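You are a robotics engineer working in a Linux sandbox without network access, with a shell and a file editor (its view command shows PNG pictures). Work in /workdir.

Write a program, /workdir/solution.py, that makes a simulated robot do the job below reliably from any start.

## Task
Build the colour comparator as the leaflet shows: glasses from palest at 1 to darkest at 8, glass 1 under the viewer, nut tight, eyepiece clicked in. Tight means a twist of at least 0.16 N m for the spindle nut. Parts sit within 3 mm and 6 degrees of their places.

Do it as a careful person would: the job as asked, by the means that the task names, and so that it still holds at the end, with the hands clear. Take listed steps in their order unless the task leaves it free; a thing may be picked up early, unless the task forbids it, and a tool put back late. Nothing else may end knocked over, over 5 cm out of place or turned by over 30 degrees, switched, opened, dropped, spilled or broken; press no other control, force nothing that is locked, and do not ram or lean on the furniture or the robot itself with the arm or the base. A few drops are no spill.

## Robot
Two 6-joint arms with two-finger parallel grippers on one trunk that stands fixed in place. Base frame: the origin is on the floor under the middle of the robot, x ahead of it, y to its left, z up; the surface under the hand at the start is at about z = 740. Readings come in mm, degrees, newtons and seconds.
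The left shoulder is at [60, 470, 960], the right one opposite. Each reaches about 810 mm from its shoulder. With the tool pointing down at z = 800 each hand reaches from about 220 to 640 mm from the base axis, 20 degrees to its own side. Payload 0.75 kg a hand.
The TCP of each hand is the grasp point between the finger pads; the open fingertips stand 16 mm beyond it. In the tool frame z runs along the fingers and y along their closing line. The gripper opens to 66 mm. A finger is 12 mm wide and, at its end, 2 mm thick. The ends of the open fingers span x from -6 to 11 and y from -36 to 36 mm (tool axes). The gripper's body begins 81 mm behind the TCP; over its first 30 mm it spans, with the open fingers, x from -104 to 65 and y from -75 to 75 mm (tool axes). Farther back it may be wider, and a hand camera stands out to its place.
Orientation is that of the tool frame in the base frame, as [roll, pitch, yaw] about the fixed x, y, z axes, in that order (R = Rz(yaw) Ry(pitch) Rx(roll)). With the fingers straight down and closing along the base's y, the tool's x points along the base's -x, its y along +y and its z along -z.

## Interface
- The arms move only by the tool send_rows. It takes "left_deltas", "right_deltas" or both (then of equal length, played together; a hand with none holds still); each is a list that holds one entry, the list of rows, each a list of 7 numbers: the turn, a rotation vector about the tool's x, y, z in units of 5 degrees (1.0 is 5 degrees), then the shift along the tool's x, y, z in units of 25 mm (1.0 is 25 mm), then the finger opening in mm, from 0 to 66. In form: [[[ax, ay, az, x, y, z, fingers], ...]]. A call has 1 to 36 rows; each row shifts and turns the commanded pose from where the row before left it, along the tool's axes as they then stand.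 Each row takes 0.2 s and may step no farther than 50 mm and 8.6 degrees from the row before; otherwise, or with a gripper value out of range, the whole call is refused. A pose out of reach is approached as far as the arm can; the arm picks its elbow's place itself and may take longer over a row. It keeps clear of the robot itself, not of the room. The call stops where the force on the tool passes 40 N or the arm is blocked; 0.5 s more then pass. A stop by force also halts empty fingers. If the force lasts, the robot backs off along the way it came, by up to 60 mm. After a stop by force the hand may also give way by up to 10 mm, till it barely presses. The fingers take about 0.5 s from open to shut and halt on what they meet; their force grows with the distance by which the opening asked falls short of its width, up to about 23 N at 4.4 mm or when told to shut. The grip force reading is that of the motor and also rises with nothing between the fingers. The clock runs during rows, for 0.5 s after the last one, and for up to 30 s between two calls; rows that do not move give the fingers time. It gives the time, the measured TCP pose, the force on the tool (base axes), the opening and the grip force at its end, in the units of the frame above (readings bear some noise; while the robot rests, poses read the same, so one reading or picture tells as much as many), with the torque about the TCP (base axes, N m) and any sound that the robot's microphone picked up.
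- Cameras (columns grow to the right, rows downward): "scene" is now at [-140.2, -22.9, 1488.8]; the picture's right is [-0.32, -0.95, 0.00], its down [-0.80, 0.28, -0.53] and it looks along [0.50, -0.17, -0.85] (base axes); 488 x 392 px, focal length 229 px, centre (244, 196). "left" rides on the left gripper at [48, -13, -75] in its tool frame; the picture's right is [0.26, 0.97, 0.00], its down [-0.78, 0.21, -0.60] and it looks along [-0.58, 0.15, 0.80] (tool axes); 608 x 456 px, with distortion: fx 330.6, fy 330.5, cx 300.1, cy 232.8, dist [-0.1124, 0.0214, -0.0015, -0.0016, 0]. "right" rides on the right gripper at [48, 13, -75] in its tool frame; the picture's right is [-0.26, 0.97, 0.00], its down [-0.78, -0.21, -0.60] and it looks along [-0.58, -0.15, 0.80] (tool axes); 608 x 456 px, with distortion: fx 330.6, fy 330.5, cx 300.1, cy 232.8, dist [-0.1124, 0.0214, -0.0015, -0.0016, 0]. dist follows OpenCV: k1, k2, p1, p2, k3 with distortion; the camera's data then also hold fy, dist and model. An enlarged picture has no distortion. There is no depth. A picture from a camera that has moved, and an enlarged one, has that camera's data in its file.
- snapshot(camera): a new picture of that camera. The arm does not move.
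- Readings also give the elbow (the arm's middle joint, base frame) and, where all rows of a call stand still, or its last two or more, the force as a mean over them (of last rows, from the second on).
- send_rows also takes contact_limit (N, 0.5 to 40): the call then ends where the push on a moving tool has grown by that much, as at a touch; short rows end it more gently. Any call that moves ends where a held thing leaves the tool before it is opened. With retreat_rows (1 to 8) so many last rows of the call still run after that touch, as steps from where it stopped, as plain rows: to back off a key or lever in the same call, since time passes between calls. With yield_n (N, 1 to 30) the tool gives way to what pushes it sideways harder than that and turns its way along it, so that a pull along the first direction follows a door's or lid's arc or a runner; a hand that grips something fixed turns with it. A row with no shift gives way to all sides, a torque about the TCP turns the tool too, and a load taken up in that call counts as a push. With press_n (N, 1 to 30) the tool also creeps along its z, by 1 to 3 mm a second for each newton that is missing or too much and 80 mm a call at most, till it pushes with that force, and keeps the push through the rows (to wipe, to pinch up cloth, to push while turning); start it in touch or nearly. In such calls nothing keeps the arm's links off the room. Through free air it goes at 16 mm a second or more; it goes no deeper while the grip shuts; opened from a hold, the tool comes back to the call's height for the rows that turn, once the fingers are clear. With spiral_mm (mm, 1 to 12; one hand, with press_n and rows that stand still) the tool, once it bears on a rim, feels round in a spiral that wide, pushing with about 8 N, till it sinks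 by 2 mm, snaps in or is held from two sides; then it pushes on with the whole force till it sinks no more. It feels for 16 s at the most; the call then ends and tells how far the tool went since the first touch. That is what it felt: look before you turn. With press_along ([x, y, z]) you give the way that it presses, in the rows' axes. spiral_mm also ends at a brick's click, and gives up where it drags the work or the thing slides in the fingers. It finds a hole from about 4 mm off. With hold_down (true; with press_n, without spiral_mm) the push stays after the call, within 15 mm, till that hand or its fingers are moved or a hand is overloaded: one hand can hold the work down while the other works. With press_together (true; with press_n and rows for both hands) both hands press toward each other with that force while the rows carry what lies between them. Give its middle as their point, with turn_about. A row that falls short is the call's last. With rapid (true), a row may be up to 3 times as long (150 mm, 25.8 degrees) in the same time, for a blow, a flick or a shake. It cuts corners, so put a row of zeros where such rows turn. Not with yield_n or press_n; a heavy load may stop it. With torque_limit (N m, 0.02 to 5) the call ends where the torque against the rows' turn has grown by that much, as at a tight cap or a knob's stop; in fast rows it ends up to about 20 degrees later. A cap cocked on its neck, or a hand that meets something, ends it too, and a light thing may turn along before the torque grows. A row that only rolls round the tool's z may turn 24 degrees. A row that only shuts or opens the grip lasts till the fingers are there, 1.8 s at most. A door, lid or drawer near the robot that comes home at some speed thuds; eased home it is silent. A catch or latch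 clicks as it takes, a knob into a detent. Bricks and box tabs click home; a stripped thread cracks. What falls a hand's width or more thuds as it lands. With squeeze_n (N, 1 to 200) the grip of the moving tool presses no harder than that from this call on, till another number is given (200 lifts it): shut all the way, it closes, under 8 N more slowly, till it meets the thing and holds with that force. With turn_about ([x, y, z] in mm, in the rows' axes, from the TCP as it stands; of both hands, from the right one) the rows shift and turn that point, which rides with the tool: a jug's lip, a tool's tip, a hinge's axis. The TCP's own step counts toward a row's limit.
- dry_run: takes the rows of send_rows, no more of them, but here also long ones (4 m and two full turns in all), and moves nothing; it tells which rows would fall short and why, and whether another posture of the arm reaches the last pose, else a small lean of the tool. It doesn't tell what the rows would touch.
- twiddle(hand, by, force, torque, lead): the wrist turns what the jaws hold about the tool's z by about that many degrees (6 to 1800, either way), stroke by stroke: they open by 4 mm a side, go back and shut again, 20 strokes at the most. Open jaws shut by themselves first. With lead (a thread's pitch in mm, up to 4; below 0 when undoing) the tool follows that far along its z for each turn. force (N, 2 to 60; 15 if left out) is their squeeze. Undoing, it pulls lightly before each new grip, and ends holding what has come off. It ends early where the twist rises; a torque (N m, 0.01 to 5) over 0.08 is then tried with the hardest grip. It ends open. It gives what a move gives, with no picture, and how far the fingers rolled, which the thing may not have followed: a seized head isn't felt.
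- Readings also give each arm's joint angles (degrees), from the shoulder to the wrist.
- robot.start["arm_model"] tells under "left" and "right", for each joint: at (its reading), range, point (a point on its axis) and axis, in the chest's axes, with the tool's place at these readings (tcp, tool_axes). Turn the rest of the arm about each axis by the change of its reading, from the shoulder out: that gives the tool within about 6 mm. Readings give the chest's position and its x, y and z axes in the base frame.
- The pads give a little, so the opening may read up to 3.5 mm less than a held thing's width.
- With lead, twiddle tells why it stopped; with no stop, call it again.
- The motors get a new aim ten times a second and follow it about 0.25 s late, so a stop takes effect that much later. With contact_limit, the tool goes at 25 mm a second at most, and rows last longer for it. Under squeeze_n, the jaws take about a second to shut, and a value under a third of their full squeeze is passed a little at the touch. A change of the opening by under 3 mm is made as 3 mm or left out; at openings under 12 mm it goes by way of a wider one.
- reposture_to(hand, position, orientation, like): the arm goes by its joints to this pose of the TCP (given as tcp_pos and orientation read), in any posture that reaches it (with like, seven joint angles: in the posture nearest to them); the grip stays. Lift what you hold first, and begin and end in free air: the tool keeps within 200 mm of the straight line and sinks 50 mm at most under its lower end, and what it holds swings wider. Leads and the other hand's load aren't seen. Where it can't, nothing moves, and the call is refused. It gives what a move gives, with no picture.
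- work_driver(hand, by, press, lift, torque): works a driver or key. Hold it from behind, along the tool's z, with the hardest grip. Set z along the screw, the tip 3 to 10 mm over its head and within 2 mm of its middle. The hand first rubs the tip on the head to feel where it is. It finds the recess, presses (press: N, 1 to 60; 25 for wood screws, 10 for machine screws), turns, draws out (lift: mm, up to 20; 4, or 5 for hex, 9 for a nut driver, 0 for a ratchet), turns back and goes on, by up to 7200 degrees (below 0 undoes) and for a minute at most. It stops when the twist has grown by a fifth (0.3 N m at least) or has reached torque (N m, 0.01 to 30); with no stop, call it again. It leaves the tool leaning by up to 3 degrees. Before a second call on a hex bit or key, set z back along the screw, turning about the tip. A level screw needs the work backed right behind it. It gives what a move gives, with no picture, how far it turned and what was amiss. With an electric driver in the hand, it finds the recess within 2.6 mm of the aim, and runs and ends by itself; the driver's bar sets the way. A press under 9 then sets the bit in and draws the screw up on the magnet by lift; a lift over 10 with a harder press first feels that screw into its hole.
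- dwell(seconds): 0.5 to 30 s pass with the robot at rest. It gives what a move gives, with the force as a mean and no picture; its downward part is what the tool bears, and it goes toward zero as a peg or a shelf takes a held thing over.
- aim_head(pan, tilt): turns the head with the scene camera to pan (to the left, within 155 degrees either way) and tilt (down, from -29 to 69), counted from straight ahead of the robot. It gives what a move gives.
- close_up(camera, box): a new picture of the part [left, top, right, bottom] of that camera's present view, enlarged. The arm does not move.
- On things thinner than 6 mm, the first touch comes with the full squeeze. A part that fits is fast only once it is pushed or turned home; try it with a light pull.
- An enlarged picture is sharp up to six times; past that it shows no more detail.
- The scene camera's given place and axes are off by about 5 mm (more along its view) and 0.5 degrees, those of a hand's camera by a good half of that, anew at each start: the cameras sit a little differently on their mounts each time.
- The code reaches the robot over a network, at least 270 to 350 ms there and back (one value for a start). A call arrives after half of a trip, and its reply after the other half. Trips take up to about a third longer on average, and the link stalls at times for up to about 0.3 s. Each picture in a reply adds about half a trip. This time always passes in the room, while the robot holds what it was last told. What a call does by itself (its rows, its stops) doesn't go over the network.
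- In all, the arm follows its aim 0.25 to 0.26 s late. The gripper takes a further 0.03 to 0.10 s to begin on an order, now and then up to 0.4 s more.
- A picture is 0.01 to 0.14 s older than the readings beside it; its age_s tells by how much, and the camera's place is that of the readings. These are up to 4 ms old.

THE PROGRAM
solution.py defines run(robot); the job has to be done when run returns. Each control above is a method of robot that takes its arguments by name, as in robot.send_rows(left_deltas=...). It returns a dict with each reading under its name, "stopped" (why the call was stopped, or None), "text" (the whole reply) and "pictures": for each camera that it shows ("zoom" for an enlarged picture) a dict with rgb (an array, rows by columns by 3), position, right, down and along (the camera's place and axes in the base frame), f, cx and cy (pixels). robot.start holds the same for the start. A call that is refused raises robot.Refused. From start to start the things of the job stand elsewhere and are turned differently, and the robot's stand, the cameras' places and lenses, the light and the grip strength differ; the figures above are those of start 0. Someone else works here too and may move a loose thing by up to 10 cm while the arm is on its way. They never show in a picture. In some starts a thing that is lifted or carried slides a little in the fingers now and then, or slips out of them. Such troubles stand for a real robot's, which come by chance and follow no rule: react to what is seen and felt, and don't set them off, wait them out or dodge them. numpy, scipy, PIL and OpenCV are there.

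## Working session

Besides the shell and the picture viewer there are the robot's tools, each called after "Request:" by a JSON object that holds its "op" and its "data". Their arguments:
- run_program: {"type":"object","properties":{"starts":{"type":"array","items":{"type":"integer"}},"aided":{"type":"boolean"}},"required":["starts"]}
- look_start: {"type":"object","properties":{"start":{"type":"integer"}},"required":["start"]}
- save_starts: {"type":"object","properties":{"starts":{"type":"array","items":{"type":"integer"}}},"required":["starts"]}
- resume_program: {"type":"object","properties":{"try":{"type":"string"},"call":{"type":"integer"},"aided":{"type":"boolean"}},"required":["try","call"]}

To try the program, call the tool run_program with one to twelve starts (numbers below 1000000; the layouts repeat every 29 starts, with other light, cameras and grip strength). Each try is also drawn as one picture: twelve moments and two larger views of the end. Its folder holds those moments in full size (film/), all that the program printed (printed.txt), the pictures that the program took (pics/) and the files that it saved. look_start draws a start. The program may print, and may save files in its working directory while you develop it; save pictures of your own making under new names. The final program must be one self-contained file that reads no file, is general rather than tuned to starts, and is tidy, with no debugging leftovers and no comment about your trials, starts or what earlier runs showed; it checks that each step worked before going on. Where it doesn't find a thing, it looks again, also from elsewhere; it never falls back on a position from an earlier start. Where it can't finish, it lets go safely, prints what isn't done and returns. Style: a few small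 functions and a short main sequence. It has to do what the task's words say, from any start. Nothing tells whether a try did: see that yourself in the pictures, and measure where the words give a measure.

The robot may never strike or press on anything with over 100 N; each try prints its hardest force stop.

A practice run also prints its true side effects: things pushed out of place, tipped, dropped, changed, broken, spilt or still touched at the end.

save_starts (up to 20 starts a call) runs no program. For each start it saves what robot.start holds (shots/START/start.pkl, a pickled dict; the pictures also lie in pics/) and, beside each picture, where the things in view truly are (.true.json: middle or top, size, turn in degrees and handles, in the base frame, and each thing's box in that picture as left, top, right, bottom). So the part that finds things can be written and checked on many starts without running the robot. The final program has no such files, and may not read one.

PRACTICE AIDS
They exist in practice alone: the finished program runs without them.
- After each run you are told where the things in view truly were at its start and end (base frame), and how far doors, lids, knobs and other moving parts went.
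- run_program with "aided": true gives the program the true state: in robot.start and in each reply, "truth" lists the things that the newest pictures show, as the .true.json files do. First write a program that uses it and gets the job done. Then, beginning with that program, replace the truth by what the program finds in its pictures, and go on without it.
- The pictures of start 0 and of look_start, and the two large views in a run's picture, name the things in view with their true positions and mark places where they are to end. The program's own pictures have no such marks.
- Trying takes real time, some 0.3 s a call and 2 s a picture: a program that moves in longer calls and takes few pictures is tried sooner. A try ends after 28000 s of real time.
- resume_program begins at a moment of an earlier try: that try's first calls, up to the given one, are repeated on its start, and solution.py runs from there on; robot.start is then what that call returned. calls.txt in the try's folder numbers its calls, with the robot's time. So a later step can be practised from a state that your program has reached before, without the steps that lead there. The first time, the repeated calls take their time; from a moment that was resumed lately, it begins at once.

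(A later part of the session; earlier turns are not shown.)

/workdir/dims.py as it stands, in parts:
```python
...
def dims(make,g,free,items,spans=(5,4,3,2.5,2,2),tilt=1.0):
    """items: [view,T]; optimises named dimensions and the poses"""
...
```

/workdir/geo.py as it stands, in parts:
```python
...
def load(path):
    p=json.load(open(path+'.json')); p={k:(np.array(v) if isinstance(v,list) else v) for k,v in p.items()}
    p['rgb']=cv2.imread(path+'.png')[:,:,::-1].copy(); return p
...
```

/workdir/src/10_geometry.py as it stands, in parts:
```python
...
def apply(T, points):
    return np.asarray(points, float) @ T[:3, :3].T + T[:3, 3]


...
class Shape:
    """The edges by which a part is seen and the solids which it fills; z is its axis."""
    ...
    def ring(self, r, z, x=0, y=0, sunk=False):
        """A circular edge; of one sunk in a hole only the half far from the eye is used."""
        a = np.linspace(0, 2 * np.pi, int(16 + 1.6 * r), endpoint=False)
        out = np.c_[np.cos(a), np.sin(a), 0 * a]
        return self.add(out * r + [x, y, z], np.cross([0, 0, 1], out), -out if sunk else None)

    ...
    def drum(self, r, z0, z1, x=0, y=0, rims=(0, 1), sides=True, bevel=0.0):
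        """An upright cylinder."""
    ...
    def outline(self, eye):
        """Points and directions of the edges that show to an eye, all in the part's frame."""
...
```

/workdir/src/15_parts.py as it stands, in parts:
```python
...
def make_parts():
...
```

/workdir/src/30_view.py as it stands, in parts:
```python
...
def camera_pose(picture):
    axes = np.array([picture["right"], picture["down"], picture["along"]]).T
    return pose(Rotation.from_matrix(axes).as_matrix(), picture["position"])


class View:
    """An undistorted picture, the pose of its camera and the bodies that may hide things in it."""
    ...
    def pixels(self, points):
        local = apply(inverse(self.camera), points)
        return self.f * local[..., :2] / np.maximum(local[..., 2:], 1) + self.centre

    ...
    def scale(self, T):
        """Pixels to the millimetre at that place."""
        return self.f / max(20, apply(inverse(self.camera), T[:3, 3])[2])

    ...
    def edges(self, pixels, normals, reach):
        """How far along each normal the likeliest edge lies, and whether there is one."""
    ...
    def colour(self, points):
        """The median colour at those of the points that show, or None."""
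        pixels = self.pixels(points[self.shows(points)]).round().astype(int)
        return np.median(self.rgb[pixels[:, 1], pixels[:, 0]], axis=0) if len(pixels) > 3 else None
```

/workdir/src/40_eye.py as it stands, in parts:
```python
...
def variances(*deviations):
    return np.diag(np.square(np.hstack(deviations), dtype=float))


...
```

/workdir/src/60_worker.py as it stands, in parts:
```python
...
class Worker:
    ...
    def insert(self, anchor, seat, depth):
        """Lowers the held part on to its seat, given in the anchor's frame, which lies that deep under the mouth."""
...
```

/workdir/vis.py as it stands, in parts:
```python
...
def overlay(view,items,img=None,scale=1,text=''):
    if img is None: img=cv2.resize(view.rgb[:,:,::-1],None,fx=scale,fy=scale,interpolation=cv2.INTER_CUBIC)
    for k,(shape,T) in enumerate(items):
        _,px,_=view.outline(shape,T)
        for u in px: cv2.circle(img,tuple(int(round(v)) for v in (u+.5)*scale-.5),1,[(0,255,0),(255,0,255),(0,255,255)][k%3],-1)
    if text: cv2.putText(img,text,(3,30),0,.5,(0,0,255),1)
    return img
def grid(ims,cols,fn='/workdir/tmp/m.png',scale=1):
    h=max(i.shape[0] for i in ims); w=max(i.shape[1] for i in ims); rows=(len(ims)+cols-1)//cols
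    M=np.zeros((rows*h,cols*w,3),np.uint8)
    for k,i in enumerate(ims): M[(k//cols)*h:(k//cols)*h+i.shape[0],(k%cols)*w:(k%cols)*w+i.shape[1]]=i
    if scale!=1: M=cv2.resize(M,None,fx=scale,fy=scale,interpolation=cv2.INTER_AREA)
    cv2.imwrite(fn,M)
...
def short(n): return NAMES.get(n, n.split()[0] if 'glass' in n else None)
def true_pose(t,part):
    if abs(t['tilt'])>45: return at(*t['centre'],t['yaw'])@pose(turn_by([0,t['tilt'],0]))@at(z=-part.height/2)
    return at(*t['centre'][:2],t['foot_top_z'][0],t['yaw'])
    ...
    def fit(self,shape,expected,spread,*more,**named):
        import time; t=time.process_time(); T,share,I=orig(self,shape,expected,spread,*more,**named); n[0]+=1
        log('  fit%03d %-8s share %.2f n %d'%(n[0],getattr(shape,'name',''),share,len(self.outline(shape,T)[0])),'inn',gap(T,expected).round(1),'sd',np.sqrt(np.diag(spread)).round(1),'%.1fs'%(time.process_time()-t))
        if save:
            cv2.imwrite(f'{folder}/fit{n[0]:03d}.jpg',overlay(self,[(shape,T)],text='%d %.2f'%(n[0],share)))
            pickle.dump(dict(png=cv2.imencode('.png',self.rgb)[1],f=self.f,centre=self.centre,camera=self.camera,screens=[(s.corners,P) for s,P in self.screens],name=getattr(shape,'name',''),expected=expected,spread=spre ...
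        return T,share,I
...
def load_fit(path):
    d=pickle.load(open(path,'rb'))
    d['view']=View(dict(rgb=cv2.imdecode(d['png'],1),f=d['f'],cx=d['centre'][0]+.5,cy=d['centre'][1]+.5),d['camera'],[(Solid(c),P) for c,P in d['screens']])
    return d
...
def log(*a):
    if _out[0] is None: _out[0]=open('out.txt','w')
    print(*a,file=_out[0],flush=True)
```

```bash
cd /workdir && cat > sv.py <<'E'
"""offline survey data: mosaics + truth"""
import sys; sys.path.insert(0,'/workdir')
from dev2 import *
def old_data(s):
    D=pickle.load(open(f'/workdir/runs/008_start{s}/log.pkl','rb'))
    cs=[c for c in D['calls'] if c['note']=='survey']
    class R:
        k=0
        def snapshot(s,camera): return cs[0]['reply']
    full=cs[0]['reply']['pictures']['scene']; tiles=[c['reply']['pictures']['zoom'] for c in cs[1:]]
    truth={}
    for c in D['calls']:
        for t in c['reply'].get('truth',[]):
            if short(t['name']) and short(t['name']) not in truth: truth[short(t['name'])]=t
    return full,tiles,truth
E
cat > src/45_survey.py <<'E'


# ---------------------------------------------------------------- finding the parts on the table

ZONE = np.array([[215, -620], [725, 620]])
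ZOOM = 5


def mosaic(whole, tiles):
    """Enlarged tiles of a picture, put together and each brought to the exposure of the whole."""
    rgb = cv2.resize(whole["rgb"], None, fx=ZOOM, fy=ZOOM)
    for tile in tiles:
        k = whole["f"] * ZOOM / tile["f"]
        warp = np.c_[k * np.eye(2), [whole[c] * ZOOM - 0.5 - k * (tile[c] - 0.5) for c in ("cx", "cy")]]
        sharp = cv2.warpAffine(tile["rgb"], warp, rgb.shape[1::-1], borderMode=cv2.BORDER_REPLICATE)
        inside = cv2.warpAffine(np.ones(tile["rgb"].shape[:2], np.uint8), warp, rgb.shape[1::-1], flags=cv2.INTER_NEAREST) > 0
        gain = np.median(rgb[inside][::11] / (sharp[inside][::11] + 0.5), axis=0)
        rgb[inside] = np.minimum(255, gain * sharp[inside])
    return dict(whole, rgb=rgb, **{key: whole[key] * ZOOM for key in ("f", "cx", "cy")})
E
cat > tmp/a.py <<'E'
from sv import *
import time
P=make_parts(); out={n:[] for n in P}
key=dict(base=[(-80,40,34),(-80,-40,34),(20,45,34),(20,-45,34)],wheel=[(25*np.cos(a),25*np.sin(a),4) for a in np.arange(0,6.3,.2)],viewer=[(35,0,26),(-40,0,26),(35,10,26),(-40,10,26)],
  nut=[(9*np.cos(a),9*np.sin(a),15) for a in np.arange(0,6.3,.5)],cover=[(9*np.cos(a),9*np.sin(a),12) for a in np.arange(0,6.3,.5)],shield=[(9*np.cos(a),9*np.sin(a),40) for a in np.arange(0,6.3,.5)],eyepiece=[(7*np.cos(a),7*np.sin(a),27) for a in np.arange(0,6.3,.5)])
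for s in range(12):
    full,tiles,truth=old_data(s); t0=time.time(); m=mosaic(full,tiles); v=View(m,camera_pose(m))
    pickle.dump((m,truth),open(f'tmp/mos{s}.pkl','wb'))
    g=np.array([(x,y,740) for x in range(260,700,10) for y in range(-560,560,10)]); table=v.colour(g)
    errs=[]
    for n,p in P.items():
        if n not in truth: print('no truth',s,n); continue
        T=true_pose(truth[n],p)
        T2,sh,_=v.fit(p.shape,T,variances(5,5,.3,.2,.2,2)); errs.append((n,round(sh,2)))
        pts=np.array(key.get(n,[(r*np.cos(a),r*np.sin(a),p.height) for a in np.arange(0,6.3,.5) for r in (2,5)]))
        out[n].append(np.r_[v.colour(apply(T2,pts))/table,sh,gap(T2,T)[:2]])
    print(s,table,'%.1f'%(time.time()-t0))
for n in out:
    a=np.array(out[n]); print('%-9s'%n,'mean',a[:,:3].mean(0),'min',a[:,:3].min(0),'max',a[:,:3].max(0),'share',np.sort(a[:,3])[[0,1,6]],'err',np.abs(a[:,4:]).max(0))
E
python - < tmp/a.py
```

```text
0 [105. 126. 146.] 1.1
1 [110. 134. 158.] 1.0
2 [113. 130. 145.] 1.3
3 [108. 127. 149.] 1.0
4 [109. 131. 153.] 0.9
5 [108. 126. 141.] 1.3
6 [105. 125. 153.] 1.1
7 [140. 166. 189.] 1.1
8 [109. 128. 146.] 1.5
9 [104. 125. 148.] 1.5
10 [118. 136. 153.] 1.1
11 [119. 135. 153.] 1.6
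base      mean [1.71 1.35 1.01] min [1.68 1.33 0.99] max [1.75 1.38 1.03] share [0.5  0.62 0.77] err [17.03 12.69]
filter    mean [0.45 0.56 1.04] min [0.38 0.5  0.99] max [0.5  0.58 1.08] share [0.49 0.78 0.87] err [14.64 14.28]
wheel     mean [0.95 0.81 0.71] min [0.89 0.75 0.67] max [1.   0.85 0.75] share [0.86 0.94 0.98] err [17.52 14.72]
cover     mean [0.77 0.7  0.64] min [0.71 0.65 0.59] max [0.82 0.76 0.7 ] share [0.78 0.78 0.87] err [18.09 14.85]
nut       mean [1.57 1.04 0.33] min [1.51 1.01 0.31] max [1.61 1.07 0.34] share [0.72 0.74 0.79] err [15.37 12.58]
cell      mean [2.07 1.73 1.45] min [1.82 1.54 1.34] max [2.24 1.86 1.55] share [0.52 0.54 0.7 ] err [13.86 13.48]
shield    mean [0.3  0.27 0.26] min [0.27 0.24 0.24] max [0.34 0.29 0.28] share [0.63 0.83 0.9 ] err [18.94 11.16]
viewer    mean [0.6  0.89 0.78] min [0.55 0.84 0.74] max [0.68 0.99 0.85] share [0.64 0.66 0.81] err [15.93 12.61]
eyepiece  mean [0.64 0.54 0.47] min [0.41 0.37 0.31] max [1.19 0.98 0.86] share [0.48 0.51 0.57] err [15.27 13.  ]
white     mean [1.98 1.64 1.38] min [1.73 1.46 1.28] max [2.13 1.76 1.46] share [0.83 0.83 0.86] err [15.63 12.95]
cream     mean [1.95 1.51 0.9 ] min [1.82 1.43 0.87] max [2.06 1.57 0.94] share [0.83 0.85 0.87] err [15.01 12.26]
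yellow    mean [1.91 1.38 0.26] min [1.82 1.31 0.2 ] max [2.05 1.43 0.35] share [0.8  0.82 0.89] err [15.53 11.72]
gold      mean [1.57 0.92 0.28] min [1.51 0.87 0.26] max [1.63 0.96 0.3 ] share [0.77 0.78 0.83] err [17.75 12.34]
orange    mean [1.71 0.55 0.29] min [1.64 0.53 0.26] max [1.76 0.58 0.31] share [0.76 0.78 0.82] err [13.24 12.27]
red       mean [1.23 0.34 0.3 ] min [1.14 0.3  0.26] max [1.3  0.36 0.32] share [0.8  0.81 0.88] err [15.83 11.86]
brown     mean [0.68 0.38 0.31] min [0.65 0.34 0.24] max [0.71 0.4  0.33] share [0.79 0.81 0.88] err [14.63 11.11]
black     mean [0.42 0.35 0.31] min [0.39 0.32 0.26] max [0.45 0.38 0.33] share [0.84 0.84 0.89] err [14.85 13.04]
```

```bash
cd /workdir && cat runs/027_start0/solution.py; cut -c1-130 runs/027_start0/out.txt | head -40; python - < /dev/null; cat > tmp/a.py <<'E'
from sv import *
P=make_parts(); p=P['eyepiece']; ims=[]
for s in (0,1,4,7,10,11):
    m,truth=pickle.load(open(f'tmp/mos{s}.pkl','rb')); v=View(m,camera_pose(m)); t=truth['eyepiece']; print(t)
    best=max((v.fit(p.shape,true_pose(dict(t,yaw=t['yaw']+a),p),variances(6,6,.3,1,1,3)) for a in (0,180)),key=lambda r:r[1]); print(best[1])
    u=v.pixels(apply(best[0],[0,0,20])).astype(int); im=overlay(v,[(p.shape,best[0])],scale=4)
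    ims.append(im[4*u[1]-150:4*u[1]+150,4*u[0]-150:4*u[0]+150])
grid(ims,6)
E
python - < tmp/a.py; ls runs/004_start0/pics/*zoom.png | tail -12 | tr '\n' ' '
```

```text
import sys; sys.path.insert(0,'/workdir')
from devmount import *
@dev
def run(robot):
    W,Ws,parts=setup(robot,'/workdir/runs/026_start0/state_nut.pkl'); base,wheel=parts['base'],parts['wheel']
    w=W['right']; a=w.arm; p=w.held=parts['nut']
    def roll(to,**o):
        aims=np.linspace(a.aim,np.r_[a.aim[:5],to],2+int(abs(to-a.aim[5])/8))[1:]
        r=a.send(list(aims),**o); log('  roll',to,r['stopped'],r.get('sound'),a.joints[5].round(1),'F',a.force,'M',r['right_moment'],gap(a.hand@w.hold,base.pose@at(-40,0,88))[:3],a.width); tr(r,'nut','wheel','cover'); return r
    roll(-140)
    for k in range(10):
        r=roll(140,torque_limit=0.2)
        if r['stopped']: break
        a.grip(36); roll(-140)
        a.lower(base.pose@at(-40,0,88-1.5*(k+1),yaw_of(inverse(base.pose)@a.hand@w.hold))@inverse(w.hold),[0])
        a.grip(0,squeeze_n=15)
    log(r['text'])
    for k in range(4):
        r=robot.dwell(seconds=0.5); log(r['right_moment']); roll(a.aim[5]+2)
    w.release(40,35); robot.snapshot(camera=a.side); tr(robot.last,'nut','cover','wheel')
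    save_state(robot,W,'tight')
  roll -140 None None -139.5 F [9.5 5.5 7.5] M [-0.12, 0.27, -0.03] [ 3.83 -0.49 -6.4 ] 26.7
   truth wheel [476.0, -111.0, 795.0] yaw -92.0 tilt 0 [785.0, 804.0]
   truth cover [475.0, -110.0, 812.0] yaw 106.0 tilt 0 [804.0, 820.0]
   truth nut [475.0, -110.0, 835.0] yaw -56.0 tilt 0 [828.0, 843.0]
  roll 140 None None 139.4 F [5.9 7.2 6.3] M [-0.2, 0.23, 0.09] [ 0.5   3.65 -8.71] 26.2
   truth wheel [476.0, -111.0, 795.0] yaw -92.0 tilt 0 [785.0, 804.0]
   truth cover [475.0, -110.0, 812.0] yaw 105.0 tilt 0 [804.0, 820.0]
   truth nut [475.0, -110.0, 834.0] yaw 28.0 tilt 0 [827.0, 842.0]
  roll -140 None None -139.5 F [-13.1 -11.3  -0.5] M [0.21, -0.18, -0.05] [  0.45  -0.16 -10.31] 36.3
   truth wheel [476.0, -111.0, 795.0] yaw -92.0 tilt 0 [785.0, 804.0]
   truth cover [475.0, -110.0, 812.0] yaw 105.0 tilt 0 [804.0, 820.0]
   truth nut [475.0, -110.0, 834.0] yaw 28.0 tilt 0 [827.0, 842.0]
  roll 140 None None 139.6 F [6.4 5.3 3.7] M [-0.07, 0.33, 0.04] [ -0.01  -0.29 -12.22] 26.7
   truth wheel [476.0, -111.0, 795.0] yaw -92.0 tilt 0 [785.0, 804.0]
   truth cover [475.0, -110.0, 812.0] yaw 105.0 tilt 0 [804.0, 820.0]
   truth nut [475.0, -110.0, 833.0] yaw 103.0 tilt 0 [826.0, 841.0]
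  roll -140 None None -139.9 F [-2.6 -2.1  0.1] M [-0.07, -0.03, -0.01] [  0.7   -0.41 -12.46] 36.6
   truth wheel [476.0, -111.0, 795.0] yaw -92.0 tilt 0 [785.0, 804.0]
   truth cover [475.0, -110.0, 812.0] yaw 105.0 tilt 0 [804.0, 820.0]
   truth nut [475.0, -110.0, 833.0] yaw 103.0 tilt 0 [826.0, 841.0]
  roll 140 None None 139.3 F [-10.8  -8.9  -0.5] M [0.15, -0.09, 0.04] [  0.21   0.26 -13.4 ] 26.7
   truth wheel [476.0, -111.0, 795.0] yaw -92.0 tilt 0 [785.0, 804.0]
   truth cover [475.0, -110.0, 812.0] yaw 105.0 tilt 0 [804.0, 820.0]
   truth nut [475.0, -110.0, 832.0] yaw -168.0 tilt 0 [825.0, 840.0]
  roll -140 None None -139.8 F [-2.1 -1.7 -0.7] M [-0.04, -0.07, -0.01] [  0.42  -0.74 -13.8 ] 36.6
   truth wheel [476.0, -111.0, 795.0] yaw -92.0 tilt 0 [785.0, 804.0]
   truth cover [475.0, -110.0, 812.0] yaw 105.0 tilt 0 [804.0, 820.0]
   truth nut [475.0, -110.0, 832.0] yaw -169.0 tilt 0 [825.0, 840.0]
  roll 140 None None 139.7 F [-1.5 -1.7 -0.2] M [0.06, 0.21, 0.04] [  0.29  -0.   -14.21] 26.7
   truth wheel [476.0, -111.0, 795.0] yaw -92.0 tilt 0 [785.0, 804.0]
   truth cover [475.0, -110.0, 812.0] yaw 105.0 tilt 0 [804.0, 820.0]
   truth nut [475.0, -110.0, 831.0] yaw -79.0 tilt 0 [824.0, 839.0]
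  roll -140 None None -139.5 F [-6.9 -6.3 -2.3] M [0.25, -0.21, -0.05] [  0.23  -1.   -14.87] 36.6
   truth wheel [476.0, -111.0, 795.0] yaw -92.0 tilt 0 [785.0, 804.0]
   truth cover [475.0, -110.0, 812.0] yaw 105.0 tilt 0 [804.0, 820.0]
   truth nut [475.0, -110.0, 831.0] yaw -79.0 tilt 0 [824.0, 839.0]
  roll 140 None None 139.6 F [-6.  -4.4  0.8] M [0.3, -0.12, 0.02] [ -0.16  -0.62 -15.23] 26.9
   truth wheel [476.0, -111.0, 795.0] yaw -92.0 tilt 0 [785.0, 804.0]
   truth cover [475.0, -110.0, 812.0] yaw 105.0 tilt 0 [804.0, 820.0]
   truth nut [475.0, -110.0, 830.0] yaw 5.0 tilt 0 [823.0, 838.0]
{'name': 'eyepiece', 'centre': [398.0, -523.0, 754.0], 'size': [30.0, 30.0, 41.0], 'yaw': -110.0, 'tilt': 87, 'foot_top_z': [738.0, 770.0]}
0.9172413793103448
{'name': 'eyepiece', 'centre': [369.0, -350.0, 754.0], 'size': [30.0, 30.0, 41.0], 'yaw': -111.0, 'tilt': 87, 'foot_top_z': [738.0, 770.0]}
0.8859060402684564
{'name': 'eyepiece', 'centre': [391.0, -242.0, 760.0], 'size': [30.0, 30.0, 41.0], 'yaw': -71.0, 'tilt': 0, 'foot_top_z': [740.0, 781.0]}
0.905511811023622
{'name': 'eyepiece', 'centre': [596.0, -424.0, 754.0], 'size': [30.0, 30.0, 41.0], 'yaw': 174.0, 'tilt': 87, 'foot_top_z': [738.0, 770.0]}
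0.8417721518987342
{'name': 'eyepiece', 'centre': [596.0, -413.0, 754.0], 'size': [30.0, 30.0, 41.0], 'yaw': -142.0, 'tilt': 87, 'foot_top_z': [738.0, 770.0]}
0.8012820512820513
{'name': 'eyepiece', 'centre': [598.0, -293.0, 754.0], 'size': [30.0, 30.0, 41.0], 'yaw': -147.0, 'tilt': 87, 'foot_top_z': [738.0, 770.0]}
0.8141025641025641
runs/004_start0/pics/015_zoom.png runs/004_start0/pics/020_zoom.png runs/004_start0/pics/023_zoom.png runs/004_start0/pics/027_zoom.png runs/004_start0/pics/030_zoom.png runs/004_start0/pics/034_zoom.png runs/004_start0/pics/037_zoom.png runs/004_start0/pics/041_zoom.png runs/004_start0/pics/044_zoom.png runs/004_start0/pics/048_zoom.png runs/004_start0/pics/051_zoom.png runs/004_start0/pics/055_zoom.png 
```

View /workdir/tmp/m.png

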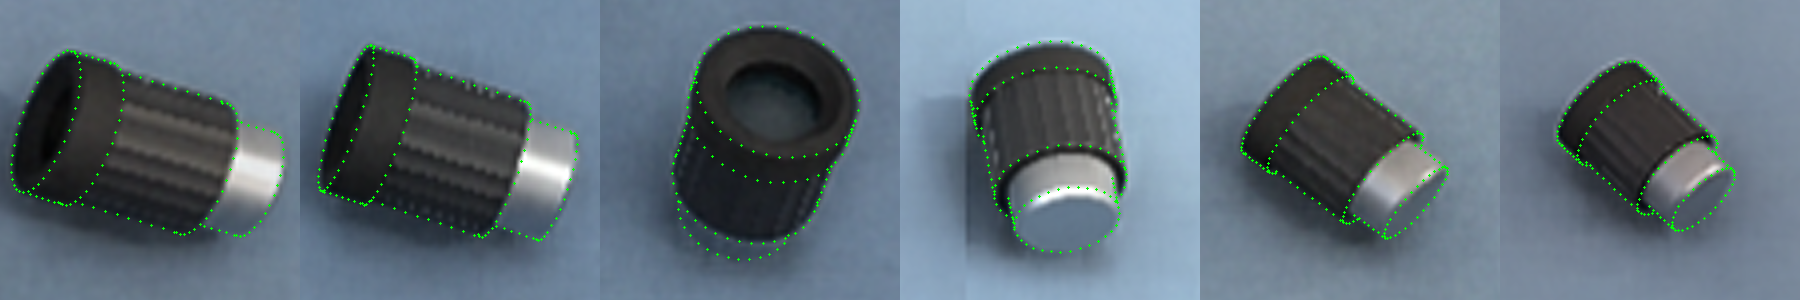

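```bash
cd /workdir && cp -r src tmp/src_v1 && cat > tmp/a.py <<'E'
from sv import *
P=make_parts(); ims=[]
for i in (6,7,10):
    d=load_fit(f'runs/030_start0/fit{i:03d}.pkl'); v=d['view']; im=np.clip(v.rgb[:,:,::-1]*1.8,0,255).astype(np.uint8)
    _,px,nr=v.outline(P['shield'].shape,d['T']); off,ok=v.edges(px,nr,1.5); ok&=abs(off)<.55*max(1.5,.3*v.scale(d['T']))
    for u,o in zip(px,ok): cv2.circle(im,tuple(u.round().astype(int)),1,(0,255,0) if o else (0,0,255),-1)
    ims.append(im)
grid(ims,3)
E
python - < tmp/a.py
```

```text
(no output)
```

View /workdir/tmp/m.png

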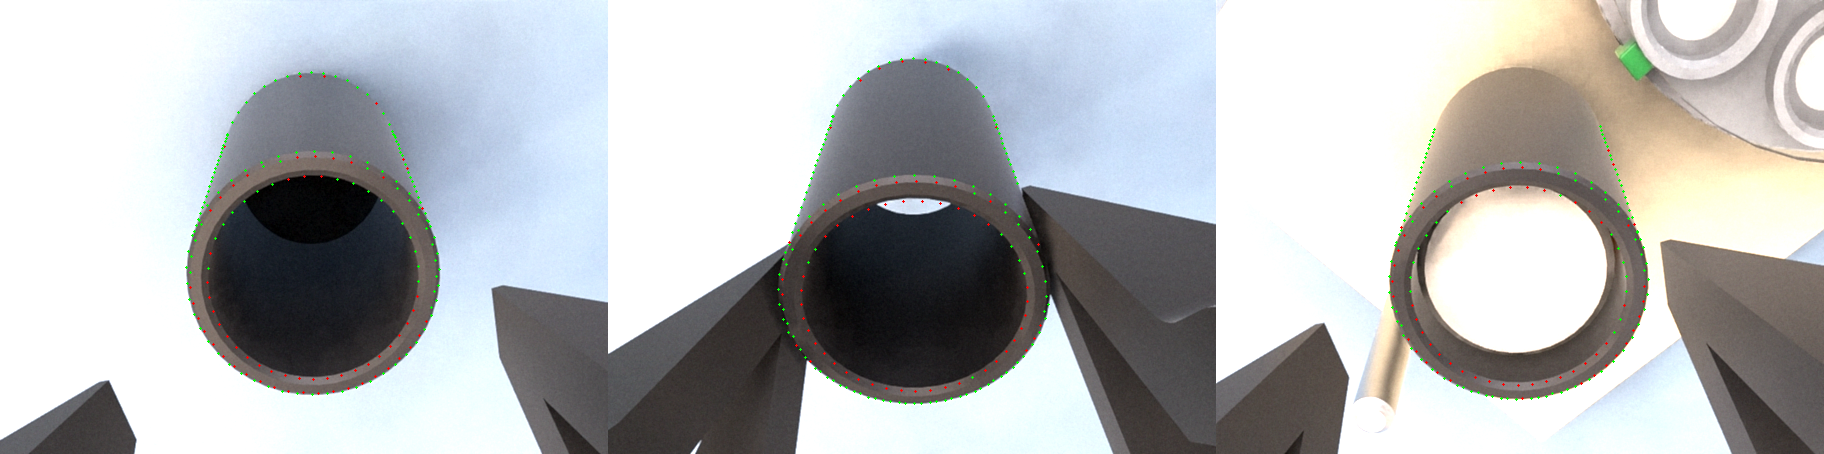

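```bash
cd /workdir && cat > tmp/a.py <<'E'
from sv import *
from dims import dims
def make(r,r1,r2,z2): return Shape().drum(r,0,70).ring(r1,70).ring(r2,z2,sunk=True)
it=[[d['view'],d['T']] for d in (load_fit(f'runs/030_start0/fit{i:03d}.pkl') for i in (6,7,10))]
g=dims(make,dict(r=20.5,r1=18.1,r2=17.1,z2=69),['r1','r2'],it,tilt=.5)
for sh in (make(**g),Shape().drum(20.5,0,70).ring(g['r1'],70)):
  for i in (6,7,8,10):
    d=load_fit(f'runs/030_start0/fit{i:03d}.pkl'); T,s,_=d['view'].fit(sh,d['expected'],d['spread']); print(round(s,2),gap(T,d['expected']))
E
python - < tmp/a.py
```

```text
{'r': 20.5, 'r1': 18.02, 'r2': 17.16, 'z2': 69} [0.85 0.72 0.8 ]
0.73 [ 0.97  0.8  -1.53 -0.19  0.12  0.01]
0.66 [ 0.19 -0.45 -0.43 -0.56  0.18  0.02]
0.64 [ 0.1  -0.09  0.12 -0.2  -0.17  0.01]
0.71 [ 0.11  0.67 -0.29  0.21 -0.14 -0.  ]
0.76 [ 0.94  0.85 -1.02 -0.22  0.1   0.01]
0.76 [ 0.19 -0.46 -1.15 -0.43  0.23  0.02]
0.63 [ 0.06 -0.07 -0.65 -0.05 -0.03  0.  ]
0.76 [ 0.03  0.76 -0.95  0.34 -0.02 -0.  ]
```

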